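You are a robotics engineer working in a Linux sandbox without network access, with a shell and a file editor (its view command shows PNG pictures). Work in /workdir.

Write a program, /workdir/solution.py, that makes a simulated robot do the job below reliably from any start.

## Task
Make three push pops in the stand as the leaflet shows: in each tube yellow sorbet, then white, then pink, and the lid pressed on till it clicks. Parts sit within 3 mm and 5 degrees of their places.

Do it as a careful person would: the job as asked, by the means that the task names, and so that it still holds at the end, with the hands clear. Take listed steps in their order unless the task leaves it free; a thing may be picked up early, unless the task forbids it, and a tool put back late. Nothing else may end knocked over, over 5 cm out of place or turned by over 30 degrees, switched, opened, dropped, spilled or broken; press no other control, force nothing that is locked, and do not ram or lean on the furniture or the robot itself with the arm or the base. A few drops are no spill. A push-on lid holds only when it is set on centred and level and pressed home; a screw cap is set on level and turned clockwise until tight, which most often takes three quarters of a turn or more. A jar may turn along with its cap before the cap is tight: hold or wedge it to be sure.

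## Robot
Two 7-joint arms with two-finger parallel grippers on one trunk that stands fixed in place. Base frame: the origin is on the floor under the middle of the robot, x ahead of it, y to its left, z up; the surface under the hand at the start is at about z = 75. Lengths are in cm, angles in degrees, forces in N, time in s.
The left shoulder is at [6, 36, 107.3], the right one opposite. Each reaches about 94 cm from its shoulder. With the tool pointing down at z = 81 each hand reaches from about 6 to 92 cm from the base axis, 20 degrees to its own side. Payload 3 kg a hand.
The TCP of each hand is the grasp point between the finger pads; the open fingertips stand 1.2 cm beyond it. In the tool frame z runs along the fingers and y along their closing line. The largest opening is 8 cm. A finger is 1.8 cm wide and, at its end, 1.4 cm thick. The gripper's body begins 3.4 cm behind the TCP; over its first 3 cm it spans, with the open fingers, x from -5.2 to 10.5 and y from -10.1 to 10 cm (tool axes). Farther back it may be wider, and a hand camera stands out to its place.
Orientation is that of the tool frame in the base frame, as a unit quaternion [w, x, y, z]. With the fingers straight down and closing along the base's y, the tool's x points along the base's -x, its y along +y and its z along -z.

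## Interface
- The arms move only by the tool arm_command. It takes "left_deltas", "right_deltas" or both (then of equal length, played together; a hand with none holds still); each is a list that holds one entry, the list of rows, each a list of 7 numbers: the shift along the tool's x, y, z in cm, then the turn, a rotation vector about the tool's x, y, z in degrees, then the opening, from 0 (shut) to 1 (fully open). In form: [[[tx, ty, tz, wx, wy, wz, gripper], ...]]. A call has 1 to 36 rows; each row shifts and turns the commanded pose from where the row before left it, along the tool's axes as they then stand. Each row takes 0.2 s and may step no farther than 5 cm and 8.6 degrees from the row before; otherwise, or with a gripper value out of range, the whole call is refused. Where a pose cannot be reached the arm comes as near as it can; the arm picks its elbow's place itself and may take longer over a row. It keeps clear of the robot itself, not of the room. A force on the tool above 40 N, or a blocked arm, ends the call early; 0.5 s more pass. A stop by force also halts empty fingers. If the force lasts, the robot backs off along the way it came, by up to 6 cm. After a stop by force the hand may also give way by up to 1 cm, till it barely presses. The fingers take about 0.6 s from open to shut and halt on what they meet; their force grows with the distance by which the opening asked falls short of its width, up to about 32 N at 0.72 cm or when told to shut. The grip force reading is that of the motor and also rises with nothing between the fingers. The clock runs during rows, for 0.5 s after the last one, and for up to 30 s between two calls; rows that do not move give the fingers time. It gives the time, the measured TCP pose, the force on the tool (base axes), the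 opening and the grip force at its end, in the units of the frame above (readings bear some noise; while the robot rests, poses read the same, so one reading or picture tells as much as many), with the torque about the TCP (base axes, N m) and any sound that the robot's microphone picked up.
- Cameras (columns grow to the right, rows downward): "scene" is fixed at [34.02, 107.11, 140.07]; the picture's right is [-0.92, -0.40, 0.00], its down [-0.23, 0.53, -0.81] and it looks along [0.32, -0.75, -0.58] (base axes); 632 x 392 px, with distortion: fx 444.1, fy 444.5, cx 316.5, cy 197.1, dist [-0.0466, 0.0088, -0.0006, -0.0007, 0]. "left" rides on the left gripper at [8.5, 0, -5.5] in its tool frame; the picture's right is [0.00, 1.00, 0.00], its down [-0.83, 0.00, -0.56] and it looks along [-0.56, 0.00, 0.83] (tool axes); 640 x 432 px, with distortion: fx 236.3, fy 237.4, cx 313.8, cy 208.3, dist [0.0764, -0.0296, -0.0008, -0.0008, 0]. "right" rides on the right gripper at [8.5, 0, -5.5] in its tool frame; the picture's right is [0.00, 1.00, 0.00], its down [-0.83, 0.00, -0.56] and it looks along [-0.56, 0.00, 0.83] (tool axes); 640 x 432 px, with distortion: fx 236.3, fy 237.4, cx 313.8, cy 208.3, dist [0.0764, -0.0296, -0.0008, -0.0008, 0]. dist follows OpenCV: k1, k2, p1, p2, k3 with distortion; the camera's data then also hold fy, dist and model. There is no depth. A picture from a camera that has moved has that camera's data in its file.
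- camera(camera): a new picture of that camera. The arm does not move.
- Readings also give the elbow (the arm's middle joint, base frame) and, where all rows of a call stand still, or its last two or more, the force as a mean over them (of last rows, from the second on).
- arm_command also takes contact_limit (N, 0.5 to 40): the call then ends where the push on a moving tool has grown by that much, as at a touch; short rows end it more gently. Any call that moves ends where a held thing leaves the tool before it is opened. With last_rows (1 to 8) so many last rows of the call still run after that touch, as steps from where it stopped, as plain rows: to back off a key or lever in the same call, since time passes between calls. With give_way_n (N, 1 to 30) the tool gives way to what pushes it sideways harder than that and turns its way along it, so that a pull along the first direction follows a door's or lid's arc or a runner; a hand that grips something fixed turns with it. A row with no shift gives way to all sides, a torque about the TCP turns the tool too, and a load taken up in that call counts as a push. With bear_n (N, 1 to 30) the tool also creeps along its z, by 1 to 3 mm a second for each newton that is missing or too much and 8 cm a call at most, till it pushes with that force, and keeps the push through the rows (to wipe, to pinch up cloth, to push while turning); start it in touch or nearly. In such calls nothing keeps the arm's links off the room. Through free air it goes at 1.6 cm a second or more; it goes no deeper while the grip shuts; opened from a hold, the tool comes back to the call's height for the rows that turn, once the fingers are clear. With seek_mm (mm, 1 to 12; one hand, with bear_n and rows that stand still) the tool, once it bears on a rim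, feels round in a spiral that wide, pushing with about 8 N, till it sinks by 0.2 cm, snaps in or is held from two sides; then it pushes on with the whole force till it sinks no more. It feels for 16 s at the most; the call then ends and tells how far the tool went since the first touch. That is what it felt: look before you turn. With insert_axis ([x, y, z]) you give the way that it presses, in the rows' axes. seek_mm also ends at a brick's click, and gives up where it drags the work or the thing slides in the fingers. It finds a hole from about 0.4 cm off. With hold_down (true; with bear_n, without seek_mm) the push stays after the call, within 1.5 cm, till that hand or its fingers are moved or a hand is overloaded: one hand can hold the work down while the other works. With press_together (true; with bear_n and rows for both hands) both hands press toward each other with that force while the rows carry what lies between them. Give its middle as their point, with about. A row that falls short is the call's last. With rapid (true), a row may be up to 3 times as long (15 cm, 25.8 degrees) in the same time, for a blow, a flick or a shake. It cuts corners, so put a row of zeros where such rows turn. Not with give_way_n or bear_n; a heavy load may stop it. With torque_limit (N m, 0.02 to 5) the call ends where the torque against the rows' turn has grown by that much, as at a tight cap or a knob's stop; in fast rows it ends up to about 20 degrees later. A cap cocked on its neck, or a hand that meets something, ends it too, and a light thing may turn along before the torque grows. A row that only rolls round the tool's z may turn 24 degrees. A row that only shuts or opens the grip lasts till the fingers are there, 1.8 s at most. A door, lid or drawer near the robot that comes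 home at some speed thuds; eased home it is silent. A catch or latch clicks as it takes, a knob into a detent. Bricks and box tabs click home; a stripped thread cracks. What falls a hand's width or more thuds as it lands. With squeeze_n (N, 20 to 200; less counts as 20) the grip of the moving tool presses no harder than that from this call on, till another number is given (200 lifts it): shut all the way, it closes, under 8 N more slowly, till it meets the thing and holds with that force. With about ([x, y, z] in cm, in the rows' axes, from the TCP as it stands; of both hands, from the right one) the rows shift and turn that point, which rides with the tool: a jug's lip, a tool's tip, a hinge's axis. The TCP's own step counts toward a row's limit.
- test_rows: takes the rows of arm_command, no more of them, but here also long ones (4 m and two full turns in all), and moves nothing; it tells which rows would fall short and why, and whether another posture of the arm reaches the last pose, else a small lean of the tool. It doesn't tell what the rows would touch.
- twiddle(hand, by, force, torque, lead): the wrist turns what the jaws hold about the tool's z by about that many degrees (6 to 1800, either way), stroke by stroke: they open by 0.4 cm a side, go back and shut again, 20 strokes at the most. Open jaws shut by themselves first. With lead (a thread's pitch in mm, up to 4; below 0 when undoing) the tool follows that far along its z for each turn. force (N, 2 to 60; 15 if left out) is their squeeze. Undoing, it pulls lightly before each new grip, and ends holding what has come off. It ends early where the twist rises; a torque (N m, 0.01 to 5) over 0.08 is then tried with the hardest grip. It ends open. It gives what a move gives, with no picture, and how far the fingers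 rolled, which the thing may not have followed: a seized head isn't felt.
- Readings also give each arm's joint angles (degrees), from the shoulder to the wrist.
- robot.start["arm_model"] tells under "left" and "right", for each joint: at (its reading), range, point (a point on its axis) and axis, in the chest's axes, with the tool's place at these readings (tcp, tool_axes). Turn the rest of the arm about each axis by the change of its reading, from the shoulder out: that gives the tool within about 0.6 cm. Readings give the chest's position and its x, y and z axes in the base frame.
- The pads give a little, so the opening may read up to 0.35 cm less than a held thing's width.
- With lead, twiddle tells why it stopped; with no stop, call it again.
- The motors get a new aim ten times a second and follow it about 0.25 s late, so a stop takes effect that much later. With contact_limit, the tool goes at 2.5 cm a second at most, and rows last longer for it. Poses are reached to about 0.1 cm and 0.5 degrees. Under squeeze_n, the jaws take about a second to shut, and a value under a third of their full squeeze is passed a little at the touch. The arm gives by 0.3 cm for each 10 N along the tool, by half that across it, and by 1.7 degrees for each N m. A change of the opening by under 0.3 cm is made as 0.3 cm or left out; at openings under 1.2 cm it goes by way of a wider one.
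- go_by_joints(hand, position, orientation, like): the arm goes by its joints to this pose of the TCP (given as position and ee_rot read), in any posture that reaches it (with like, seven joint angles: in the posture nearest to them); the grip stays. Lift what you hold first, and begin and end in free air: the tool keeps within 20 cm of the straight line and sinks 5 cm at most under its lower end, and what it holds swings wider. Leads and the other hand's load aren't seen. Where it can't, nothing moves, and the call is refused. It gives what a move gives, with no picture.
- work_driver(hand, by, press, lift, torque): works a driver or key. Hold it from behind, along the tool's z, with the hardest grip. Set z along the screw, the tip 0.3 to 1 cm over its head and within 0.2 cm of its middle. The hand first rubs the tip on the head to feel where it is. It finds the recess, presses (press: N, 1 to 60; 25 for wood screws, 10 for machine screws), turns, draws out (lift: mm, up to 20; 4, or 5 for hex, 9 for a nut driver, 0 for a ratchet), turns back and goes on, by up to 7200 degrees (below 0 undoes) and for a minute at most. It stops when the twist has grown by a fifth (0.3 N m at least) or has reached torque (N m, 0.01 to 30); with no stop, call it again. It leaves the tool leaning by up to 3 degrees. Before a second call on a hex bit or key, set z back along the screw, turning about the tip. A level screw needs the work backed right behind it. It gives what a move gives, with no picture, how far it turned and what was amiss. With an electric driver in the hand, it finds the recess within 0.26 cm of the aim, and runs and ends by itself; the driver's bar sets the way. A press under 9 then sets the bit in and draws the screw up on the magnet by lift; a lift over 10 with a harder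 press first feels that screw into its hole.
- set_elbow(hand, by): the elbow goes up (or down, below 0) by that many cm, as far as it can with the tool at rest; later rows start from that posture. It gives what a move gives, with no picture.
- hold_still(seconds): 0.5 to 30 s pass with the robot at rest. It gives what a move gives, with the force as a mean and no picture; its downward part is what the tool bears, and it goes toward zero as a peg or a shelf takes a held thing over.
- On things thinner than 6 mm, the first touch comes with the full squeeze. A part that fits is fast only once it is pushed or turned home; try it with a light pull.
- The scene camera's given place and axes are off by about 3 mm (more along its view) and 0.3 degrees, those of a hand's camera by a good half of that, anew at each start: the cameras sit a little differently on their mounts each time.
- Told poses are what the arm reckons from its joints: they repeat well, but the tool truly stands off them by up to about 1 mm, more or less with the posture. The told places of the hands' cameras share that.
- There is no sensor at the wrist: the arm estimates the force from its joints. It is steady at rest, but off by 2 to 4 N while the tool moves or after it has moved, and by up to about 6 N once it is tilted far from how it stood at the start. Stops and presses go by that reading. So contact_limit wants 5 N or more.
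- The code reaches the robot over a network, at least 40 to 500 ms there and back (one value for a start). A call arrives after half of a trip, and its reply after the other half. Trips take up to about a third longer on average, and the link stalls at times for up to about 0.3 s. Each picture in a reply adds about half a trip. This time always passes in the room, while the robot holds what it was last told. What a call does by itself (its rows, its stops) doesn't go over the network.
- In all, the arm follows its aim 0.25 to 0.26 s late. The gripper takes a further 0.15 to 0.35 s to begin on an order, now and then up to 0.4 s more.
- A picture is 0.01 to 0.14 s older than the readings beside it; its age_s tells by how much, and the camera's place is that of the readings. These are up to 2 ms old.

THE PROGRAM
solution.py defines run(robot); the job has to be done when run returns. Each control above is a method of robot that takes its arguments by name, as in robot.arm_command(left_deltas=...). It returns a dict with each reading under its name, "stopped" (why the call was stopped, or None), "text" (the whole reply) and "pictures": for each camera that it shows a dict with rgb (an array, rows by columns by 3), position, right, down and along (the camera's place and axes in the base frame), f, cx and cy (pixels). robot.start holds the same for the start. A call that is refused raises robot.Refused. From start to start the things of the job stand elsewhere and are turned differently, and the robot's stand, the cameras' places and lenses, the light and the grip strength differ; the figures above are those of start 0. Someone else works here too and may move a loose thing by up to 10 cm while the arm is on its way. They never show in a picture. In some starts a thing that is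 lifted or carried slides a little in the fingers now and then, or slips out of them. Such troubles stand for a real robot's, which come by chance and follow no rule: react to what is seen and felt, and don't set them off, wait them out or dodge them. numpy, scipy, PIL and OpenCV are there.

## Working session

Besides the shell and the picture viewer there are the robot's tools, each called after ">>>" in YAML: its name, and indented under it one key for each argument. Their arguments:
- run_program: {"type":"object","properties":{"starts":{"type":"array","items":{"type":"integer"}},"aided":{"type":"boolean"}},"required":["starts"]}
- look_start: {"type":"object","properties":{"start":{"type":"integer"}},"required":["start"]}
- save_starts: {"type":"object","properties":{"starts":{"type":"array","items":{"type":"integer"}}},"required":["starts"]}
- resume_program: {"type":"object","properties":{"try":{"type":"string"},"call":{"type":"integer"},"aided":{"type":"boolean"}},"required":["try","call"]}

Start 0 reads:
time: 0.0
left_position: [41.62, 40.47, 107.41]
left_ee_rot: [0.0, 0.0, 1.0, 0.0]
left_ft_force: [0.0, 0.0, 0.0]
left_moment: [0.0, 0.0, 0.0]
left_gripper_width: 8.01
left_grip_force: 0.0
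left_joint angles: [-8.0, -34.2, 0.8, 151.0, 0.5, 63.1, -7.6]
left_elbow: [-4.81, 34.39, 138.1]
right_position: [48.5, -0.55, 102.7]
right_ee_rot: [0.0, 0.0, 1.0, 0.0]
right_ft_force: [0.0, 0.0, 0.0]
right_moment: [0.0, 0.0, 0.0]
right_gripper_width: 8.01
right_grip_force: 0.1
right_joint angles: [34.8, 3.6, 5.1, 120.9, -0.4, 55.5, 40.1]
right_elbow: [13.9, -29.58, 138.3]
chest position: [-0.01, 0.0, 107.29]
chest axes: [[1.0, 0.0, 0.0], [0.0, 1.0, 0.0], [0.0, 0.0, 1.0]]
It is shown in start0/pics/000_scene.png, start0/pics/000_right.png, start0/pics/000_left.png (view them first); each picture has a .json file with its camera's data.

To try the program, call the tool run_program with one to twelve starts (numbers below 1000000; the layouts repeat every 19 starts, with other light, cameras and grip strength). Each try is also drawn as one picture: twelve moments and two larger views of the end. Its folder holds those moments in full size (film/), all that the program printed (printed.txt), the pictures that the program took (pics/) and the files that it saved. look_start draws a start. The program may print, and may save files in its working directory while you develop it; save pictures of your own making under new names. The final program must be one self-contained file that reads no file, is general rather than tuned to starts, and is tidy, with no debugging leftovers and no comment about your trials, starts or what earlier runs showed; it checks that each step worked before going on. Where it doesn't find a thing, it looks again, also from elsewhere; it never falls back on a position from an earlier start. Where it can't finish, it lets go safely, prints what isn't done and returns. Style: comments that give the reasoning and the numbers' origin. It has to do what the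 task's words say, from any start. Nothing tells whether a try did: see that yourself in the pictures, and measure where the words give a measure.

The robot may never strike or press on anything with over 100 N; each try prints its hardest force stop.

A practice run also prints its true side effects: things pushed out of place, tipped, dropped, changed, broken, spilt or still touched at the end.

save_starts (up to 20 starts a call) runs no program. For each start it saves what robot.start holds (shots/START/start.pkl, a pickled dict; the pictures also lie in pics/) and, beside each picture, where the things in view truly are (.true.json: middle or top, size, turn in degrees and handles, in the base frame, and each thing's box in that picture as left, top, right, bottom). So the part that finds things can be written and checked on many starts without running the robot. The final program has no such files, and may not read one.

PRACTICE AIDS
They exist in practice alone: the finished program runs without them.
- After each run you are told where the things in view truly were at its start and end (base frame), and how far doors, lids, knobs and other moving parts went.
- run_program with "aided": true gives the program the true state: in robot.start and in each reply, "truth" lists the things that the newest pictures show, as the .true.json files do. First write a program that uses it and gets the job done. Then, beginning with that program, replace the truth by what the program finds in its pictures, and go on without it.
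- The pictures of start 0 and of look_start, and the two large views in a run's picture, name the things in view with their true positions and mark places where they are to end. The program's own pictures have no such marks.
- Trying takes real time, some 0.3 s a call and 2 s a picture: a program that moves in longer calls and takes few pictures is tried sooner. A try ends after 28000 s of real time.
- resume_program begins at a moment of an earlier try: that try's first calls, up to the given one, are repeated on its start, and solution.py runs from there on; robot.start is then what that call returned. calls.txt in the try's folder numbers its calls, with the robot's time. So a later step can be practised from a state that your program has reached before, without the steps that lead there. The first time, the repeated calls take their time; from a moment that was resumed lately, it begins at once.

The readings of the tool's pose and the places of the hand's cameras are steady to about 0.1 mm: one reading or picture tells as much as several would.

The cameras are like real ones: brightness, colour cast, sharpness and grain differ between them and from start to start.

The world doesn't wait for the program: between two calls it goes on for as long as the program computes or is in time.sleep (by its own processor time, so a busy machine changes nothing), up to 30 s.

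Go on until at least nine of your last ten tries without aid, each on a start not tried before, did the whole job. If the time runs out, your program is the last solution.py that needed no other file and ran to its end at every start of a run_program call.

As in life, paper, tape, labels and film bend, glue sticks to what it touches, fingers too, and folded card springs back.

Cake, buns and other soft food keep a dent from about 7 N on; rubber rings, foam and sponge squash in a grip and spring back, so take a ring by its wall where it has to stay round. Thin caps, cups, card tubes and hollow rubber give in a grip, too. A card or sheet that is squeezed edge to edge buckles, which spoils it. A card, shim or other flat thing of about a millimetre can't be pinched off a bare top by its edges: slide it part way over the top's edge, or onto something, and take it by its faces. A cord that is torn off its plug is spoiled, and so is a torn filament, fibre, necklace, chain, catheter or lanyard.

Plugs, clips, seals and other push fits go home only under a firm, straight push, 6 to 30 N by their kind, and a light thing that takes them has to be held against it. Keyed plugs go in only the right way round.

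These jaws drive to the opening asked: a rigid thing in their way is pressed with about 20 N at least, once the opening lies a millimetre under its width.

```bash
cd /workdir; ls -laR . | head -50; cat start0/pics/*.json; nproc; free -g; python3 -V
```

```text
.:
total 16
drwxr-xr-x  4 agent agent 4096 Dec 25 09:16 .
drwxr-xr-x 22 root  root  4096 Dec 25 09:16 ..
drwxr-xr-x  2 agent agent 4096 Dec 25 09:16 pics
drwxr-xr-x  3 agent agent 4096 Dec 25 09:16 start0

./pics:
total 8
drwxr-xr-x 2 agent agent 4096 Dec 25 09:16 .
drwxr-xr-x 4 agent agent 4096 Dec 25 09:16 ..

./start0:
total 12
drwxr-xr-x 3 agent agent 4096 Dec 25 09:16 .
drwxr-xr-x 4 agent agent 4096 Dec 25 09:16 ..
drwxr-xr-x 2 agent agent 4096 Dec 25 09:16 pics

./start0/pics:
total 1088
drwxr-xr-x 2 agent agent   4096 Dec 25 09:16 .
drwxr-xr-x 3 agent agent   4096 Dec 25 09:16 ..
-rw-r--r-- 1 agent agent    270 Jan  1  1970 000_left.json
-rw-r--r-- 1 agent agent 361623 Jan  1  1970 000_left.png
-rw-r--r-- 1 agent agent    274 Jan  1  1970 000_right.json
-rw-r--r-- 1 agent agent 396296 Jan  1  1970 000_right.png
-rw-r--r-- 1 agent agent    275 Jan  1  1970 000_scene.json
-rw-r--r-- 1 agent agent 328977 Jan  1  1970 000_scene.png
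{"position": [33.14, 40.48, 112.89], "right": [0.0006, 1.0, -0.001], "down": [0.8265, 0.0, 0.5629], "along": [0.5629, -0.0011, -0.8265], "f": 236.3, "cx": 313.8, "cy": 208.3, "fy": 237.4, "dist": [0.0764, -0.0296, -0.0008, -0.0008, 0], "model": "radial", "age_s": 0.033}{"position": [40.08, -0.36, 108.14], "right": [0.0001, 1.0, -0.0006], "down": [0.8268, 0.0002, 0.5625], "along": [0.5625, -0.0005, -0.8268], "f": 236.3, "cx": 313.8, "cy": 208.3, "fy": 237.4, "dist": [0.0764, -0.0296, -0.0008, -0.0008, 0], "model": "radial", "age_s": 0.043}{"position": [34.02, 107.11, 140.07], "right": [-0.9178, -0.397, 0.0], "down": [-0.2304, 0.5328, -0.8143], "along": [0.3232, -0.7474, -0.5805], "f": 444.1, "cx": 316.5, "cy": 197.1, "fy": 444.5, "dist": [-0.0466, 0.0088, -0.0006, -0.0007, 0], "model": "radial", "age_s": 0.1}2
               total        used        free      shared  buff/cache   available
Mem:               3           0           3           0           0           3
Swap:              0           0           0
Python 3.13.15
```

View /workdir/start0/pics/000_scene.png

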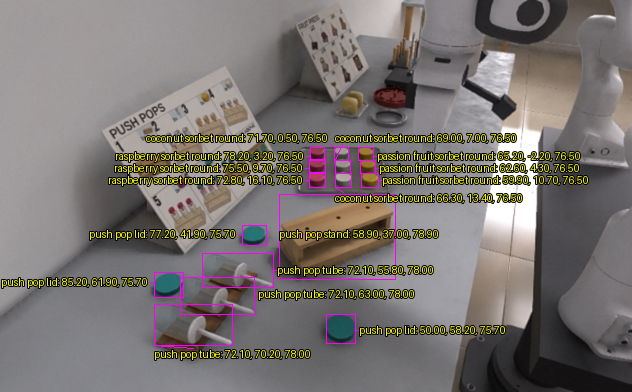

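View /workdir/start0/pics/000_right.png

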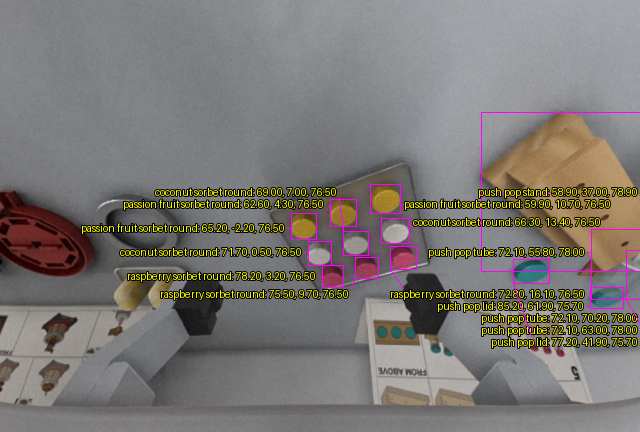

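View /workdir/start0/pics/000_left.png

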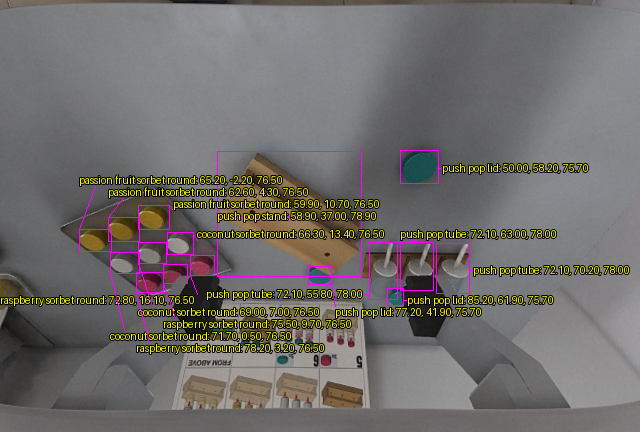

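>>> save_starts:
  starts: [0,1,2,3,4,5,6,7,8,9,10,11,12,13,14,15,16,17,18]

```text
shots/0: start.pkl, pics/000_scene.true.json, pics/000_right.true.json, pics/000_left.true.json
shots/1: start.pkl, pics/000_scene.true.json, pics/000_right.true.json, pics/000_left.true.json
shots/2: start.pkl, pics/000_scene.true.json, pics/000_right.true.json, pics/000_left.true.json
shots/3: start.pkl, pics/000_scene.true.json, pics/000_right.true.json, pics/000_left.true.json
shots/4: start.pkl, pics/000_scene.true.json, pics/000_right.true.json, pics/000_left.true.json
shots/5: start.pkl, pics/000_scene.true.json, pics/000_right.true.json, pics/000_left.true.json
shots/6: start.pkl, pics/000_scene.true.json, pics/000_right.true.json, pics/000_left.true.json
shots/7: start.pkl, pics/000_scene.true.json, pics/000_right.true.json, pics/000_left.true.json
shots/8: start.pkl, pics/000_scene.true.json, pics/000_right.true.json, pics/000_left.true.json
shots/9: start.pkl, pics/000_scene.true.json, pics/000_right.true.json, pics/000_left.true.json
shots/10: start.pkl, pics/000_scene.true.json, pics/000_right.true.json, pics/000_left.true.json
shots/11: start.pkl, pics/000_scene.true.json, pics/000_right.true.json, pics/000_left.true.json
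shots/12: start.pkl, pics/000_scene.true.json, pics/000_right.true.json, pics/000_left.true.json
shots/13: start.pkl, pics/000_scene.true.json, pics/000_right.true.json, pics/000_left.true.json
shots/14: start.pkl, pics/000_scene.true.json, pics/000_right.true.json, pics/000_left.true.json
shots/15: start.pkl, pics/000_scene.true.json, pics/000_right.true.json, pics/000_left.true.json
shots/16: start.pkl, pics/000_scene.true.json, pics/000_right.true.json, pics/000_left.true.json
shots/17: start.pkl, pics/000_scene.true.json, pics/000_right.true.json, pics/000_left.true.json
shots/18: start.pkl, pics/000_scene.true.json, pics/000_right.true.json, pics/000_left.true.json
```

```bash
cd /workdir; ls -R shots/0; cat shots/0/pics/000_scene.true.json; echo; python3 -c "
import pickle
d=pickle.load(open('shots/0/start.pkl','rb'))
for k,v in d.items():
    if k=='pictures':
        for c,p in v.items():
            print(c,{a:(b if a!='rgb' else b.shape) for a,b in p.items()})
    else: print(k,repr(v))
"; pip list 2>/dev/null
```

```text
shots/0:
pics
start.pkl

shots/0/pics:
000_left.json
000_left.png
000_left.true.json
000_right.json
000_right.png
000_right.true.json
000_scene.json
000_scene.png
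000_scene.true.json
{"time_s": 0.0, "things": [{"name": "push pop stand", "centre": [58.9, 37.0, 78.9], "size": [23.0, 11.0, 7.8], "yaw": 53.0, "tilt": 0, "foot_top_z": [75.0, 82.8], "box": [279, 194, 395, 279]}, {"name": "push pop tube", "centre": [72.1, 70.2, 78.0], "size": [4.8, 4.8, 14.2], "yaw": -90.0, "tilt": 90, "foot_top_z": [75.1, 80.8], "box": [154, 304, 232, 345]}, {"name": "passion fruit sorbet round", "centre": [59.9, 10.7, 76.5], "size": [4.2, 4.2, 2.2], "yaw": -67.0, "tilt": 0, "foot_top_z": [75.4, 77.5], "box": [361, 173, 378, 187]}, {"name": "coconut sorbet round", "centre": [66.3, 13.4, 76.5], "size": [4.2, 4.2, 2.2], "yaw": -67.0, "tilt": 0, "foot_top_z": [75.4, 77.5], "box": [335, 173, 351, 187]}, {"name": "raspberry sorbet round", "centre": [72.8, 16.1, 76.5], "size": [4.2, 4.2, 2.2], "yaw": -67.0, "tilt": 0, "foot_top_z": [75.4, 77.5], "box": [309, 172, 325, 187]}, {"name": "push pop tube", "centre": [72.1, 63.0, 78.0], "size": [4.8, 4.8, 14.2], "yaw": -90.0, "tilt": 90, "foot_top_z": [75.1, 80.8], "box": [180, 277, 254, 314]}, {"name": "passion fruit sorbet round", "centre": [62.6, 4.3, 76.5], "size": [4.2, 4.2, 2.2], "yaw": -67.0, "tilt": 0, "foot_top_z": [75.4, 77.5], "box": [360, 160, 375, 173]}, {"name": "coconut sorbet round", "centre": [69.0, 7.0, 76.5], "size": [4.2, 4.2, 2.2], "yaw": -67.0, "tilt": 0, "foot_top_z": [75.4, 77.5], "box": [335, 160, 350, 173]}, {"name": "raspberry sorbet round", "centre": [75.5, 9.7, 76.5], "size": [4.2, 4.2, 2.2], "yaw": -67.0, "tilt": 0, "foot_top_z": [75.4, 77.5], "box": [309, 159, 325, 173]}, {"name": "push pop tube", "centre": [72.1, 55.8, 78.0], "size": [4.8, 4.8, 14.2], "yaw": -90.0, "tilt": 90, "foot_top_z": [75.1, 80.8], "box": [202, 253, 273, 287]}, {"name": "passion fruit sorbet round", "centre": [65.2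, -2.2, 76.5], "size": [4.2, 4.2, 2.2], "yaw": -67.0, "tilt": 0, "foot_top_z": [75.4, 77.5], "box": [358, 147, 373, 160]}, {"name": "coconut sorbet round", "centre": [71.7, 0.5, 76.5], "size": [4.2, 4.2, 2.2], "yaw": -67.0, "tilt": 0, "foot_top_z": [75.4, 77.5], "box": [334, 147, 348, 160]}, {"name": "raspberry sorbet round", "centre": [78.2, 3.2, 76.5], "size": [4.2, 4.2, 2.2], "yaw": -67.0, "tilt": 0, "foot_top_z": [75.4, 77.5], "box": [310, 147, 324, 160]}, {"name": "push pop lid", "centre": [85.2, 61.9, 75.7], "size": [5.4, 5.4, 1.4], "yaw": -67.0, "tilt": 0, "foot_top_z": [75.0, 76.3], "box": [154, 272, 183, 297]}, {"name": "push pop lid", "centre": [50.0, 58.2, 75.7], "size": [5.4, 5.4, 1.4], "yaw": 122.0, "tilt": 0, "foot_top_z": [75.0, 76.3], "box": [326, 314, 355, 343]}, {"name": "push pop lid", "centre": [77.2, 41.9, 75.7], "size": [5.4, 5.4, 1.4], "yaw": 82.0, "tilt": 0, "foot_top_z": [75.0, 76.3], "box": [242, 225, 266, 245]}]}
stopped None
text 'time: 0.0\nleft_position: [41.62, 40.47, 107.41]\nleft_ee_rot: [0.0, 0.0, 1.0, 0.0]\nleft_ft_force: [0.0, 0.0, 0.0]\nleft_moment: [0.0, 0.0, 0.0]\nleft_gripper_width: 8.01\nleft_grip_force: 0.0\nleft_joint angles: [-8.0, -34.2, 0.8, 151.0, 0.5, 63.1, -7.6]\nleft_elbow: [-4.81, 34.39, 138.1]\nright_position: [48.5, -0.55, 102.7]\nright_ee_rot: [0.0, 0.0, 1.0, 0.0]\nright_ft_force: [0.0, 0.0, 0.0]\nright_moment: [0.0, 0.0, 0.0]\nright_gripper_width: 8.01\nright_grip_force: 0.1\nright_joint angles: [34.8, 3.6, 5.1, 120.9, -0.4, 55.5, 40.1]\nright_elbow: [13.9, -29.58, 138.3]\nchest position: [-0.01, 0.0, 107.29]\nchest axes: [[1.0, 0.0, 0.0], [0.0, 1.0, 0.0], [0.0, 0.0, 1.0]]'
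time 0.0
left_position [41.62, 40.47, 107.41]
left_ee_rot [0.0, 0.0, 1.0, 0.0]
left_ft_force [0.0, 0.0, 0.0]
left_moment [0.0, 0.0, 0.0]
left_gripper_width 8.01
left_grip_force 0.0
left_joint angles [-8.0, -34.2, 0.8, 151.0, 0.5, 63.1, -7.6]
left_elbow [-4.81, 34.39, 138.1]
right_position [48.5, -0.55, 102.7]
right_ee_rot [0.0, 0.0, 1.0, 0.0]
right_ft_force [0.0, 0.0, 0.0]
right_moment [0.0, 0.0, 0.0]
right_gripper_width 8.01
right_grip_force 0.1
right_joint angles [34.8, 3.6, 5.1, 120.9, -0.4, 55.5, 40.1]
right_elbow [13.9, -29.58, 138.3]
chest position [-0.01, 0.0, 107.29]
chest axes [[1.0, 0.0, 0.0], [0.0, 1.0, 0.0], [0.0, 0.0, 1.0]]
scene {'position': array([ 34.02, 107.11, 140.07]), 'right': array([-0.9178, -0.397 ,  0.    ]), 'down': array([-0.2304,  0.5328, -0.8143]), 'along': array([ 0.3232, -0.7474, -0.5805]), 'f': 444.1, 'cx': 316.5, 'cy': 197.1, 'fy': 444.5, 'dist': array([-0.0466,  0.0088, -0.0006, -0.0007,  0.    ]), 'model': 'radial', 'age_s': 0.1, 'rgb': (392, 632, 3)}
right {'position': array([ 40.08,  -0.36, 108.14]), 'right': array([ 1.e-04,  1.e+00, -6.e-04]), 'down': array([8.268e-01, 2.000e-04, 5.625e-01]), 'along': array([ 5.625e-01, -5.000e-04, -8.268e-01]), 'f': 236.3, 'cx': 313.8, 'cy': 208.3, 'fy': 237.4, 'dist': array([ 0.0764, -0.0296, -0.0008, -0.0008,  0.    ]), 'model': 'radial', 'age_s': 0.043, 'rgb': (432, 640, 3)}
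left {'position': array([ 33.14,  40.48, 112.89]), 'right': array([ 6.e-04,  1.e+00, -1.e-03]), 'down': array([0.8265, 0.    , 0.5629]), 'along': array([ 0.5629, -0.0011, -0.8265]), 'f': 236.3, 'cx': 313.8, 'cy': 208.3, 'fy': 237.4, 'dist': array([ 0.0764, -0.0296, -0.0008, -0.0008,  0.    ]), 'model': 'radial', 'age_s': 0.033, 'rgb': (432, 640, 3)}
arm_model {'left': {'at': [-8.01, -34.17, 0.81, 151.02, 0.52, 63.12, -7.61], 'range': [[-164.0, 164.0], [-99.0, 99.0], [-164.0, 164.0], [6.0, 174.0], [-164.0, 164.0], [-33.0, 179.0], [-209.0, 119.0]], 'point': [[6.0, 36.0, 0.0], [6.0, 36.0, 0.0], [-11.57, 33.53, 26.15], [-4.8, 34.36, 30.78], [32.87, 39.29, 20.79], [32.87, 39.29, 20.79], [41.59, 40.45, 10.1]], 'axis': [[0.0, 0.0, -1.0], [-0.1393, 0.9903, 0.0], [0.5561, 0.0782, -0.8274], [-0.1277, 0.9918, 0.0079], [-0.8844, -0.1175, 0.4517], [-0.1318, 0.9913, -0.0001], [-0.0004, 0.0001, 1.0]], 'slides': [False, False, False, False, False, False, False], 'tcp': [41.6, 40.45, 0.1], 'tool_axes': [[-1.0, 0.0006, -0.0004], [0.0006, 1.0, -0.0001], [0.0004, -0.0001, -1.0]]}, 'right': {'at': [34.76, 3.6, 5.14, 120.87, -0.39, 55.54, 40.11], 'range': [[-164.0, 164.0], [-99.0, 99.0], [-164.0, 164.0], [6.0, 174.0], [-164.0, 164.0], [-33.0, 179.0], [-209.0, 119.0]], 'point': [[6.0, -36.0, 0.0], [6.0, -36.0, 0.0], [7.63, -34.87, 31.54], [13.95, -29.59, 31.02], [41.77, -6.22, 16.1], [41.77, -6.22, 16.1], [48.5, -0.55, 5.4]], 'axis': [[0.0, 0.0, 1.0], [-0.5701, 0.8216, 0.0], [0.0516, 0.0358, 0.998], [-0.6413, 0.7673, 0.0056], [0.6307, 0.5312, -0.5658], [-0.6442, 0.7648, 0.0], [0.0001, 0.0, -1.0]], 'slides': [False, False, False, False, False, False, False], 'tcp': [48.5, -0.55, -4.6], 'tool_axes': [[-1.0, 0.0001, -0.0001], [0.0001, 1.0, 0.0], [0.0001, 0.0, -1.0]]}}
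```

```bash
cd /workdir; mkdir -p view; python3 -c "
import pickle,cv2,numpy as np
ims=[]
for s in range(19):
    d=pickle.load(open(f'shots/{s}/start.pkl','rb'))
    im=d['pictures']['scene']['rgb'][:,:,::-1].copy()
    print(s,im.shape,d['pictures']['scene']['position'],d['left_position'],d['right_position'],d['left_ee_rot'],d['right_ee_rot'],d['chest position'])
    im=cv2.resize(im,(632,392))
    cv2.putText(im,str(s),(5,25),0,0.9,(0,0,255),2)
    ims.append(im)
ims.append(ims[0]*0)
for k in range(0,20,6):
    g=ims[k:k+6]
    while len(g)<6: g.append(ims[0]*0)
    cv2.imwrite(f'view/sc{k}.png',np.vstack([np.hstack(g[i:i+2]) for i in (0,2,4)]))
d=pickle.load(open('shots/0/start.pkl','rb'))
cv2.imwrite('view/s0.png',cv2.resize(d['pictures']['scene']['rgb'][40:370,80:420,::-1],None,fx=4,fy=4,interpolation=cv2.INTER_CUBIC))
"; python3 -c "import cv2,scipy,numpy;print(cv2.__version__,scipy.__version__,numpy.__version__)"
```

```text
0 (392, 632, 3) [ 34.02 107.11 140.07] [41.62, 40.47, 107.41] [48.5, -0.55, 102.7] [0.0, 0.0, 1.0, 0.0] [0.0, 0.0, 1.0, 0.0] [-0.01, 0.0, 107.29]
1 (392, 632, 3) [ 33.51 -40.7  153.82] [43.3, 34.23, 110.37] [40.58, -5.95, 105.53] [0.0, 0.001, 1.0, 0.0] [0.0, -0.001, 1.0, 0.0] [-0.0, -0.0, 107.3]
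2 (392, 632, 3) [ 20.    96.78 137.72] [43.81, 32.55, 105.11] [48.26, -4.98, 103.61] [-0.002, -0.001, 1.0, 0.0] [0.0, 0.0, 1.0, -0.001] [0.0, 0.01, 107.29]
3 (392, 632, 3) [ 40.94  98.2  145.56] [43.35, 40.28, 105.57] [48.16, -5.92, 102.29] [-0.001, -0.001, 1.0, 0.0] [0.0, 0.0, 1.0, 0.0] [-0.02, -0.01, 107.28]
4 (392, 632, 3) [ -4.58  95.01 175.71] [49.82, 47.81, 111.71] [62.95, -10.35, 111.9] [0.0, -0.001, 1.0, 0.0] [0.0, 0.0, 1.0, 0.0] [-0.0, 0.01, 107.3]
5 (392, 632, 3) [-11.28 106.61 165.32] [50.81, 39.91, 111.62] [55.83, -0.53, 102.85] [0.001, 0.001, 1.0, 0.001] [0.0, 0.001, 1.0, 0.001] [0.01, -0.01, 107.31]
6 (392, 632, 3) [ 30.51  93.23 147.03] [41.27, 35.38, 108.91] [58.66, -11.19, 101.31] [0.0, 0.0, 1.0, 0.0] [0.0, -0.001, 1.0, 0.001] [0.01, 0.01, 107.31]
7 (392, 632, 3) [ 25.28 -41.33 194.16] [51.85, 38.07, 106.73] [48.19, -5.5, 101.46] [0.0, 0.0, 1.0, 0.0] [-0.001, 0.001, 1.0, 0.0] [-0.0, -0.0, 107.29]
8 (392, 632, 3) [  0.96  97.84 181.23] [48.22, 39.05, 106.04] [48.08, -6.65, 102.49] [0.0, 0.0, 1.0, 0.0] [0.0, 0.001, 1.0, -0.001] [-0.01, -0.0, 107.3]
9 (392, 632, 3) [ 17.08 103.95 145.43] [41.75, 39.17, 106.24] [47.92, -7.74, 101.03] [-0.002, -0.001, 1.0, 0.0] [-0.001, 0.001, 1.0, 0.0] [-0.01, 0.0, 107.3]
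10 (392, 632, 3) [ 34.15  97.71 155.62] [44.85, 33.63, 108.22] [40.69, -5.29, 107.5] [0.001, 0.0, 1.0, 0.0] [-0.001, -0.001, 1.0, 0.0] [0.0, 0.01, 107.3]
11 (392, 632, 3) [ 24.31 102.62 147.4 ] [37.28, 43.29, 104.71] [48.34, 4.18, 101.89] [-0.001, 0.0, 1.0, -0.001] [0.0, 0.0, 1.0, 0.0] [-0.0, 0.0, 107.3]
12 (392, 632, 3) [ 29.69  96.27 149.88] [51.05, 44.1, 109.23] [40.74, -5.17, 106.87] [0.001, 0.0, 1.0, 0.001] [0.0, 0.0, 1.0, 0.0] [-0.0, 0.01, 107.29]
13 (392, 632, 3) [  5.25 -19.13 146.34] [43.92, 36.76, 101.02] [62.33, -2.51, 108.39] [0.0, 0.0, 1.0, 0.0] [0.0, 0.0, 1.0, -0.001] [0.01, 0.0, 107.28]
14 (392, 632, 3) [ 35.81 107.13 138.  ] [41.38, 33.21, 101.49] [40.62, -6.24, 105.37] [0.001, -0.003, 1.0, -0.002] [-0.001, 0.001, 1.0, 0.0] [0.01, 0.0, 107.29]
15 (392, 632, 3) [ 25.    80.9  154.74] [46.31, 31.16, 107.28] [58.05, -9.8, 109.3] [0.0, 0.0, 1.0, 0.0] [0.0, -0.001, 1.0, 0.0] [-0.0, 0.01, 107.31]
16 (392, 632, 3) [ 30.2   96.64 140.52] [50.39, 37.85, 104.47] [50.52, -11.84, 103.08] [-0.001, 0.002, 1.0, 0.002] [-0.001, 0.0, 1.0, 0.0] [-0.0, -0.01, 107.29]
17 (392, 632, 3) [ 21.89 101.47 139.32] [47.06, 41.08, 102.6] [40.86, -4.11, 106.32] [0.0, 0.001, 1.0, 0.0] [0.0, 0.0, 1.0, 0.0] [0.03, -0.0, 107.3]
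18 (392, 632, 3) [  4.44 -14.44 163.74] [42.14, 47.89, 105.65] [63.37, -1.0, 108.09] [0.0, 0.0, 1.0, 0.0] [0.0, 0.0, 1.0, 0.0] [-0.01, -0.01, 107.3]
4.12.0 1.16.1 2.3.5
```

View /workdir/view/s0.png

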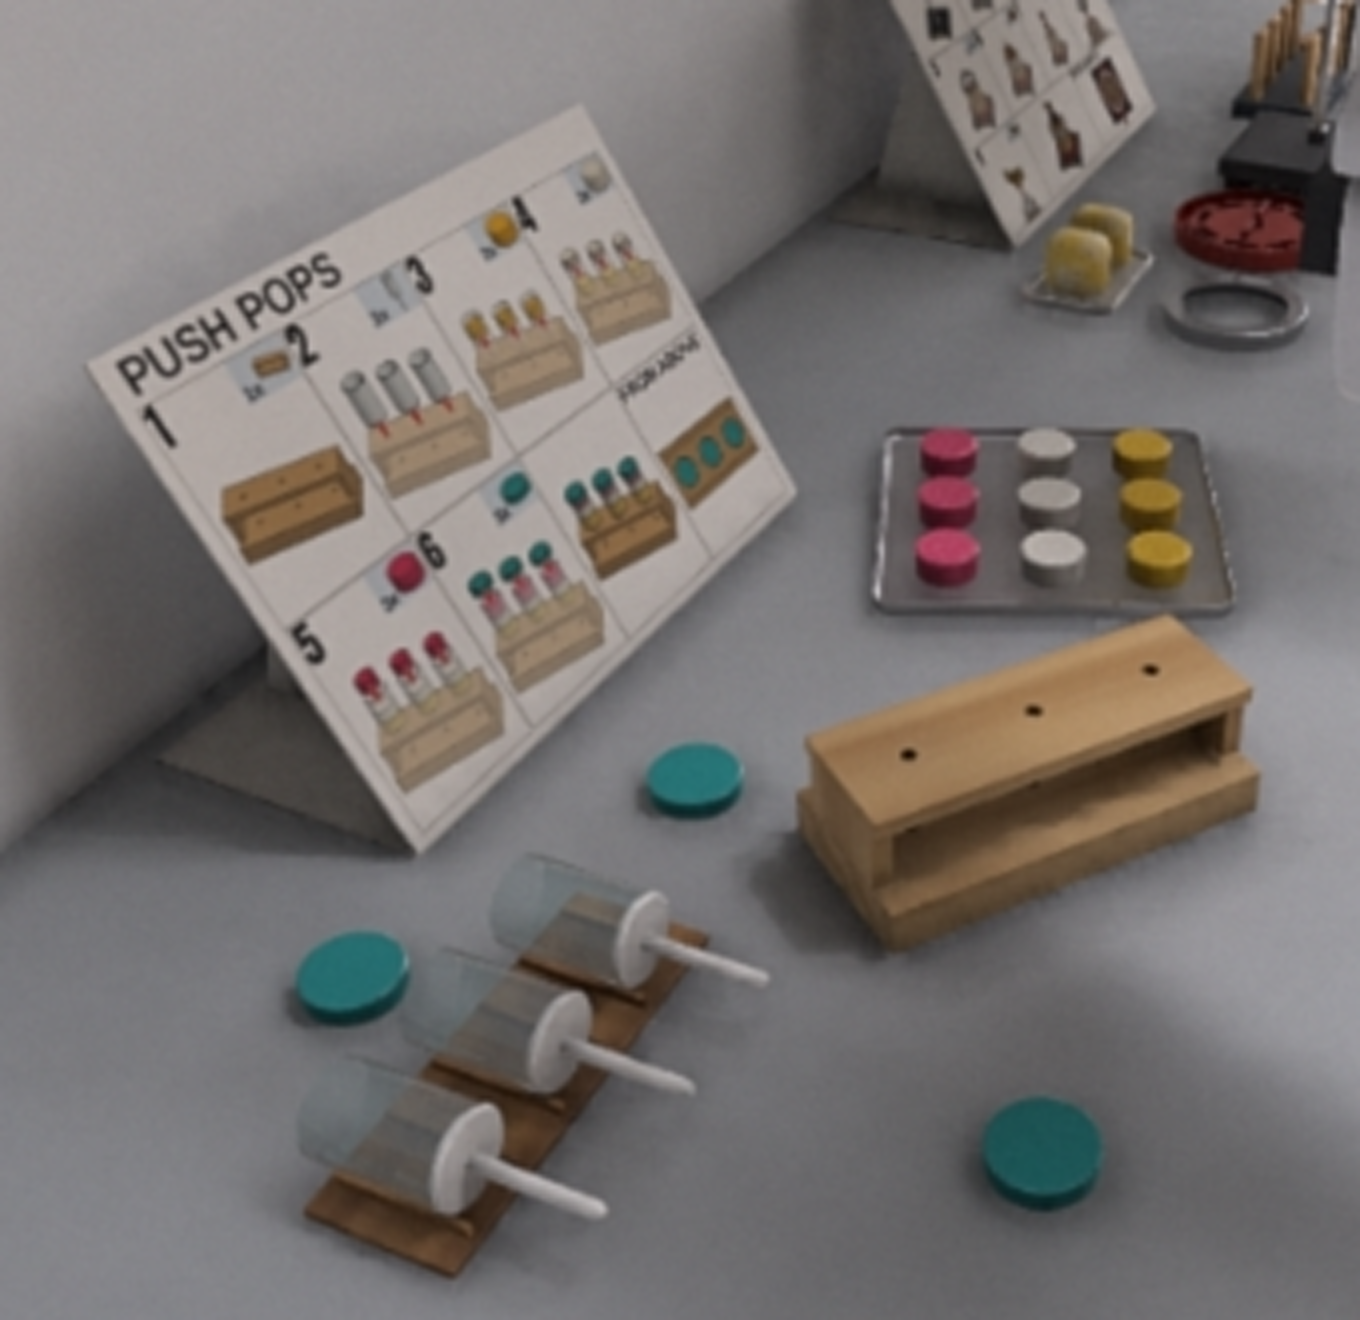

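View /workdir/view/sc0.png

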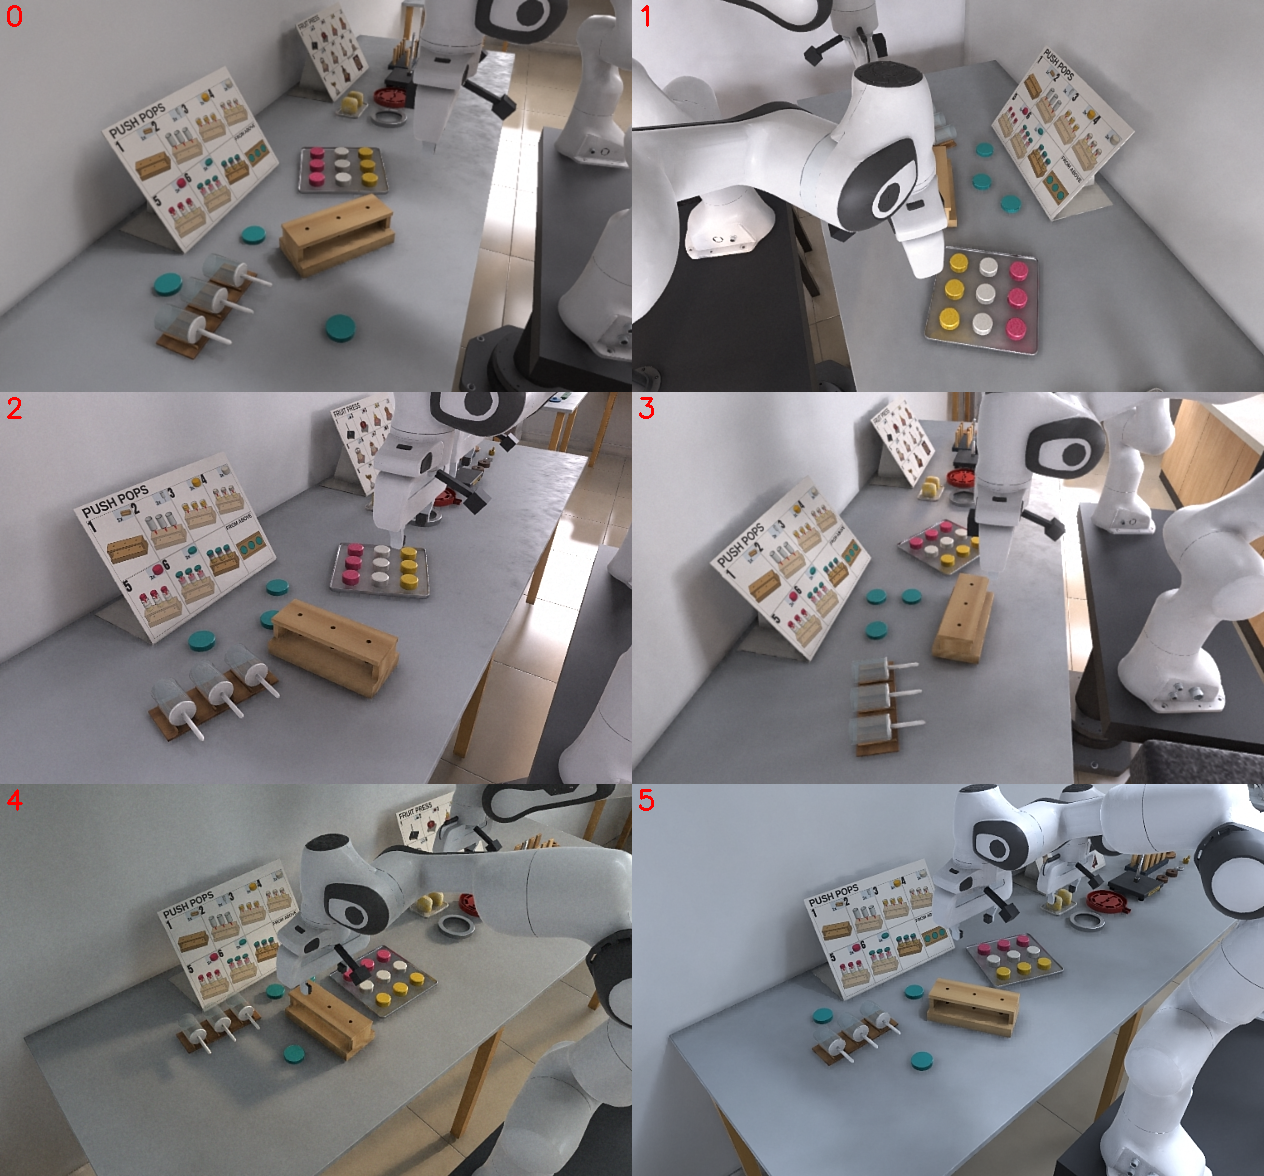

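View /workdir/view/sc6.png

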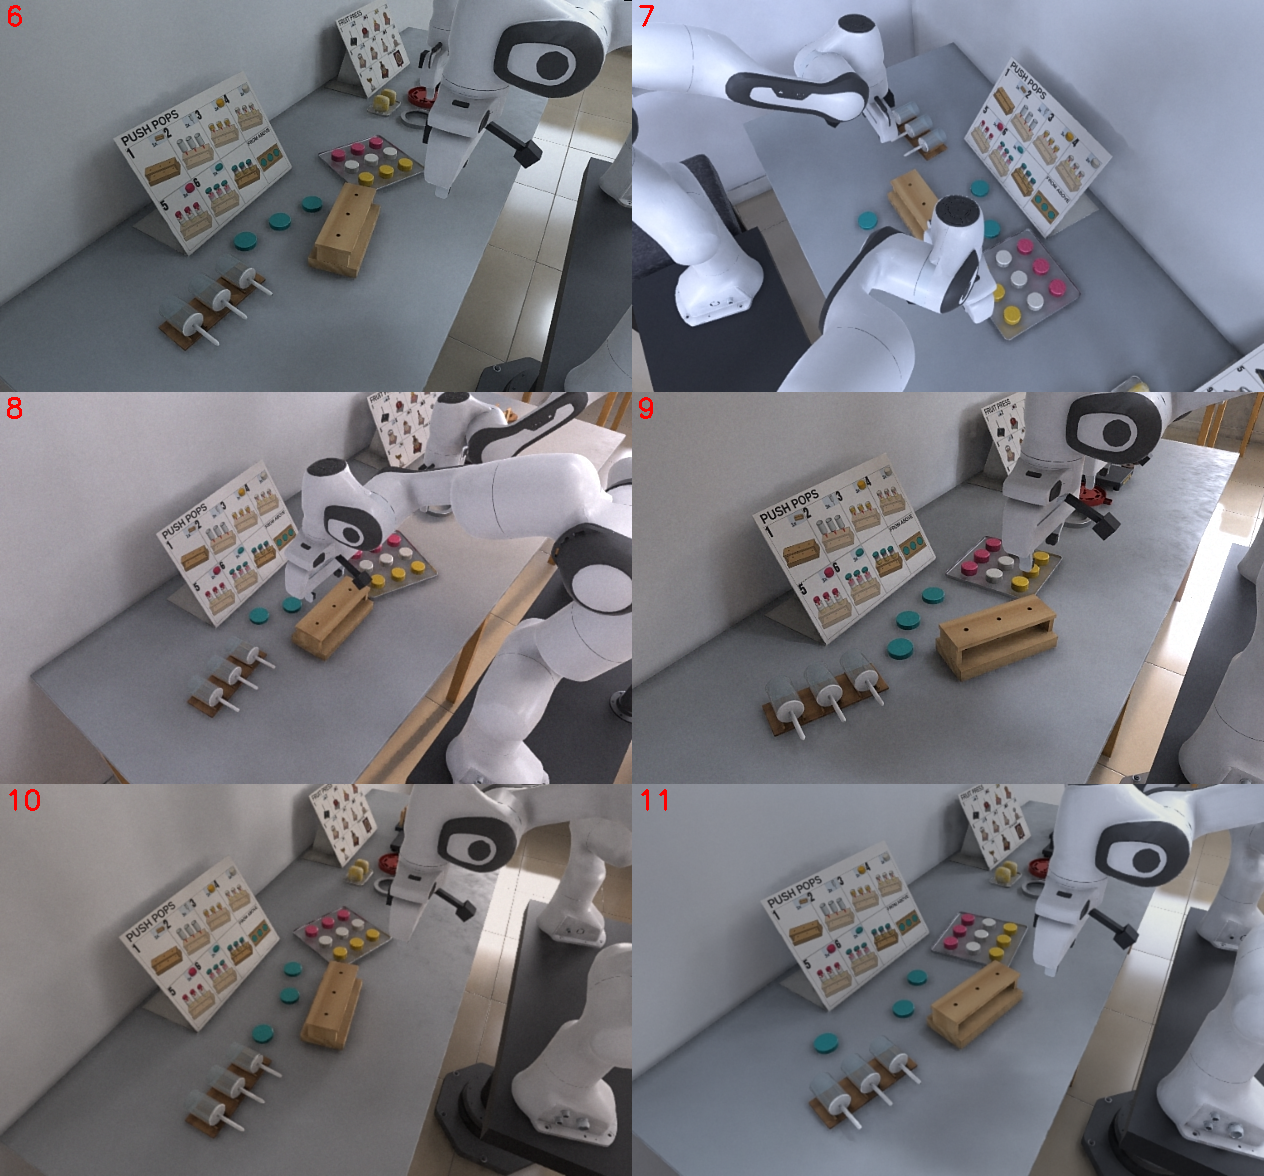

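View /workdir/view/sc12.png

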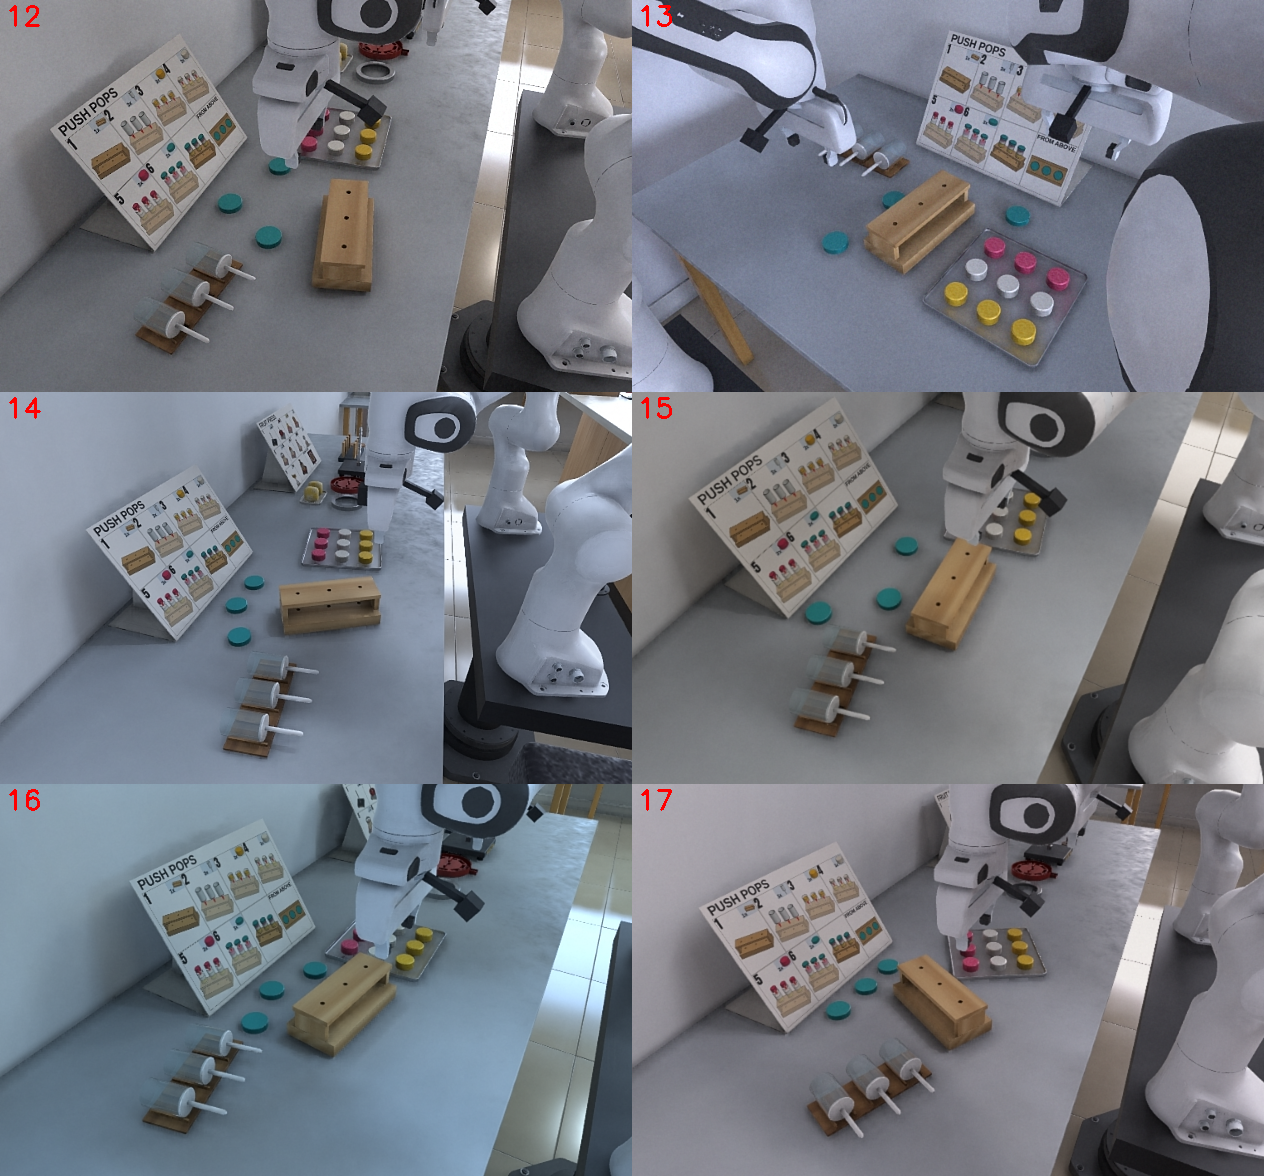

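```bash
cd /workdir; cat > truth.py <<'E'
import json,numpy as np
def truth(s):
    T=[]
    for c in ('scene','left','right'):
        for t in json.load(open(f'/workdir/shots/{s}/pics/000_{c}.true.json'))['things']:
            if not any(t['name']==u['name'] and t['centre']==u['centre'] for u in T): T.append(t)
    return T
if __name__=='__main__':
  for s in range(19):
    T=truth(s)
    g=lambda n:[t for t in T if n in t['name']]
    st=g('stand')[0]
    R=np.array([t['centre'] for t in g('sorbet')])
    print(s,'stand',st['centre'],st['yaw'],st['size'],'| tubes',[(t['centre'][:2]) for t in g('tube')],g('tube')[0]['yaw'],'| lids',[t['centre'][:2] for t in g('lid')],'| tray',R.mean(0).round(1),R.min(0)[:2],R.max(0)[:2],g('sorbet')[0]['yaw'],len(R), set(t['name'] for t in T if not any(k in t['name'] for k in('stand','tube','lid','sorbet'))) or '')
  print(set((t['name'],tuple(t['size']),tuple(t['foot_top_z'])) for s in range(19) for t in truth(s)))
E
python3 truth.py
```

```text
0 stand [58.9, 37.0, 78.9] 53.0 [23.0, 11.0, 7.8] | tubes [[72.1, 70.2], [72.1, 63.0], [72.1, 55.8]] -90.0 | lids [[85.2, 61.9], [50.0, 58.2], [77.2, 41.9]] | tray [69.   7.  76.5] [59.9 -2.2] [78.2 16.1] -67.0 9 
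1 stand [55.5, 27.2, 78.9] -107.0 [23.0, 11.0, 7.8] | tubes [[60.6, 61.6], [61.5, 54.4], [62.5, 47.3]] -83.0 | lids [[76.4, 38.8], [69.8, 26.6], [73.8, 16.1]] | tray [55.9 -6.1 76.5] [ 46.3 -15.7] [65.5  3.5] -120.0 9 
2 stand [55.5, 35.7, 78.9] 0.0 [23.0, 11.0, 7.8] | tubes [[67.7, 63.2], [65.4, 56.3], [63.2, 49.5]] -108.0 | lids [[72.6, 32.3], [80.4, 45.9], [79.4, 21.5]] | tray [62.7  0.1 76.5] [53.5 -9.1] [72.   9.4] -66.0 9 
3 stand [50.0, 28.5, 78.9] -93.0 [23.0, 11.0, 7.8] | tubes [[59.7, 60.9], [62.1, 54.1], [64.5, 47.3]] -71.0 | lids [[66.0, 20.6], [71.3, 34.7], [75.5, 22.5]] | tray [61.5 -6.3 76.5] [ 51.8 -15.9] [71.2  3.4] -122.0 9 
4 stand [64.5, 33.1, 78.9] -175.0 [23.0, 11.0, 7.8] | tubes [[81.9, 63.2], [81.4, 56.0], [80.9, 48.8]] -94.0 | lids [[62.6, 46.5], [84.7, 36.1], [83.6, 25.5]] | tray [68.3  8.2 76.5] [61.2  1.1] [75.4 15.4] -91.0 9 
5 stand [59.0, 29.9, 78.9] 29.0 [23.0, 11.0, 7.8] | tubes [[72.1, 65.2], [72.1, 58.0], [72.1, 50.8]] -90.0 | lids [[55.7, 51.6], [87.0, 60.1], [77.8, 35.2]] | tray [69.1  1.5 76.5] [59.9 -7.7] [78.2 10.7] -113.0 9 
6 stand [63.9, 24.9, 78.9] 103.0 [23.0, 11.0, 7.8] | tubes [[75.9, 63.3], [75.2, 56.2], [74.4, 49.0]] -96.0 | lids [[83.3, 38.8], [77.4, 18.8], [80.5, 28.8]] | tray [73.  -6.9 76.5] [ 63.6 -16.4] [82.4  2.5] -117.0 9 
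7 stand [57.9, 26.7, 78.9] -88.0 [23.0, 11.0, 7.8] | tubes [[67.9, 62.9], [68.8, 55.8], [69.7, 48.7]] -83.0 | lids [[76.6, 27.5], [43.7, 34.1], [71.7, 14.4]] | tray [69.3 -2.4 76.5] [62.3 -9.4] [76.3  4.7] -90.0 9 
8 stand [55.4, 26.0, 78.9] -87.0 [23.0, 11.0, 7.8] | tubes [[61.5, 63.4], [62.4, 56.2], [63.4, 49.1]] -82.0 | lids [[68.7, 28.1], [73.0, 37.1], [87.2, -4.4]] | tray [58.4 -3.7 76.5] [ 49.1 -13. ] [67.7  5.6] -115.0 9 
9 stand [51.9, 30.8, 78.9] 60.0 [23.0, 11.0, 7.8] | tubes [[72.5, 68.3], [69.4, 61.7], [66.4, 55.2]] -115.0 | lids [[68.1, 42.6], [72.5, 34.0], [73.2, 23.1]] | tray [65.   1.8 76.5] [57.6 -5.5] [72.3  9.2] -87.0 9 
10 stand [60.1, 35.0, 78.9] 100.0 [23.0, 11.0, 7.8] | tubes [[69.4, 73.8], [69.0, 66.6], [68.7, 59.4]] -93.0 | lids [[72.9, 50.0], [73.2, 35.5], [77.5, 25.7]] | tray [70.9  4.7 76.5] [61.6 -4.6] [80.1 14. ] -115.0 9 
11 stand [56.2, 36.3, 78.9] 77.0 [23.0, 11.0, 7.8] | tubes [[65.7, 74.5], [63.8, 67.5], [61.9, 60.6]] -105.0 | lids [[80.5, 63.1], [72.0, 44.9], [75.8, 33.2]] | tray [69.6  8.  76.5] [61.7  0.1] [77.5 15.9] -82.0 9 
12 stand [47.9, 31.5, 78.9] -75.0 [23.0, 11.0, 7.8] | tubes [[68.6, 61.6], [67.8, 54.4], [67.0, 47.3]] -97.0 | lids [[63.1, 35.5], [75.5, 29.2], [70.3, 13.2]] | tray [60.4 -4.2 76.5] [ 52.7 -12. ] [68.2  3.5] -84.0 9 
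13 stand [59.1, 26.0, 78.9] -4.0 [23.0, 11.0, 7.8] | tubes [[69.3, 61.3], [69.6, 54.1], [69.9, 46.9]] -88.0 | lids [[62.4, 36.6], [45.3, 37.9], [74.6, 11.2]] | tray [56.   2.9 76.5] [48.9 -4.2] [63.1 10. ] -89.0 9 
14 stand [52.4, 32.3, 78.9] 25.0 [23.0, 11.0, 7.8] | tubes [[55.5, 68.5], [56.0, 61.3], [56.4, 54.1]] -86.0 | lids [[70.2, 45.6], [75.7, 34.9], [75.2, 24.3]] | tray [55.5 -1.  76.5] [47.6 -8.9] [63.5  6.9] -82.0 9 
15 stand [55.3, 25.6, 78.9] -84.0 [23.0, 11.0, 7.8] | tubes [[61.0, 59.4], [62.9, 52.5], [64.8, 45.6]] -74.0 | lids [[78.4, 42.8], [67.5, 32.2], [73.0, 16.7]] | tray [58.5 -4.1 76.5] [ 50.  -12.6] [67.   4.4] -76.0 9 
16 stand [64.1, 25.7, 78.9] -97.0 [23.0, 11.0, 7.8] | tubes [[74.5, 60.9], [76.0, 53.8], [77.6, 46.8]] -78.0 | lids [[78.0, 37.3], [81.1, 26.7], [76.8, 15.5]] | tray [67.1 -3.2 76.5] [ 59.8 -10.4] [74.3  4. ] -88.0 9 
17 stand [57.8, 33.7, 78.9] -29.0 [23.0, 11.0, 7.8] | tubes [[59.6, 67.0], [56.6, 60.4], [53.6, 53.9]] -114.0 | lids [[78.1, 44.1], [77.7, 33.9], [77.5, 24.4]] | tray [56.   5.8 76.5] [46.5 -3.8] [65.6 15.4] -60.0 9 
18 stand [48.8, 38.9, 78.9] 174.0 [23.0, 11.0, 7.8] | tubes [[64.2, 68.0], [59.9, 62.2], [55.7, 56.4]] -126.0 | lids [[73.5, 39.9], [56.5, 20.1], [68.4, 23.8]] | tray [60.5 -2.1 76.5] [ 51.6 -11.1] [69.5  6.8] -71.0 9 
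{('push pop lid', (5.4, 5.4, 1.4), (75.0, 76.3)), ('push pop stand', (23.0, 11.0, 7.8), (75.0, 82.8)), ('passion fruit sorbet round', (4.2, 4.2, 2.2), (75.4, 77.5)), ('raspberry sorbet round', (4.2, 4.2, 2.2), (75.4, 77.5)), ('push pop tube', (4.8, 4.8, 14.2), (75.1, 80.8)), ('coconut sorbet round', (4.2, 4.2, 2.2), (75.4, 77.5))}
```

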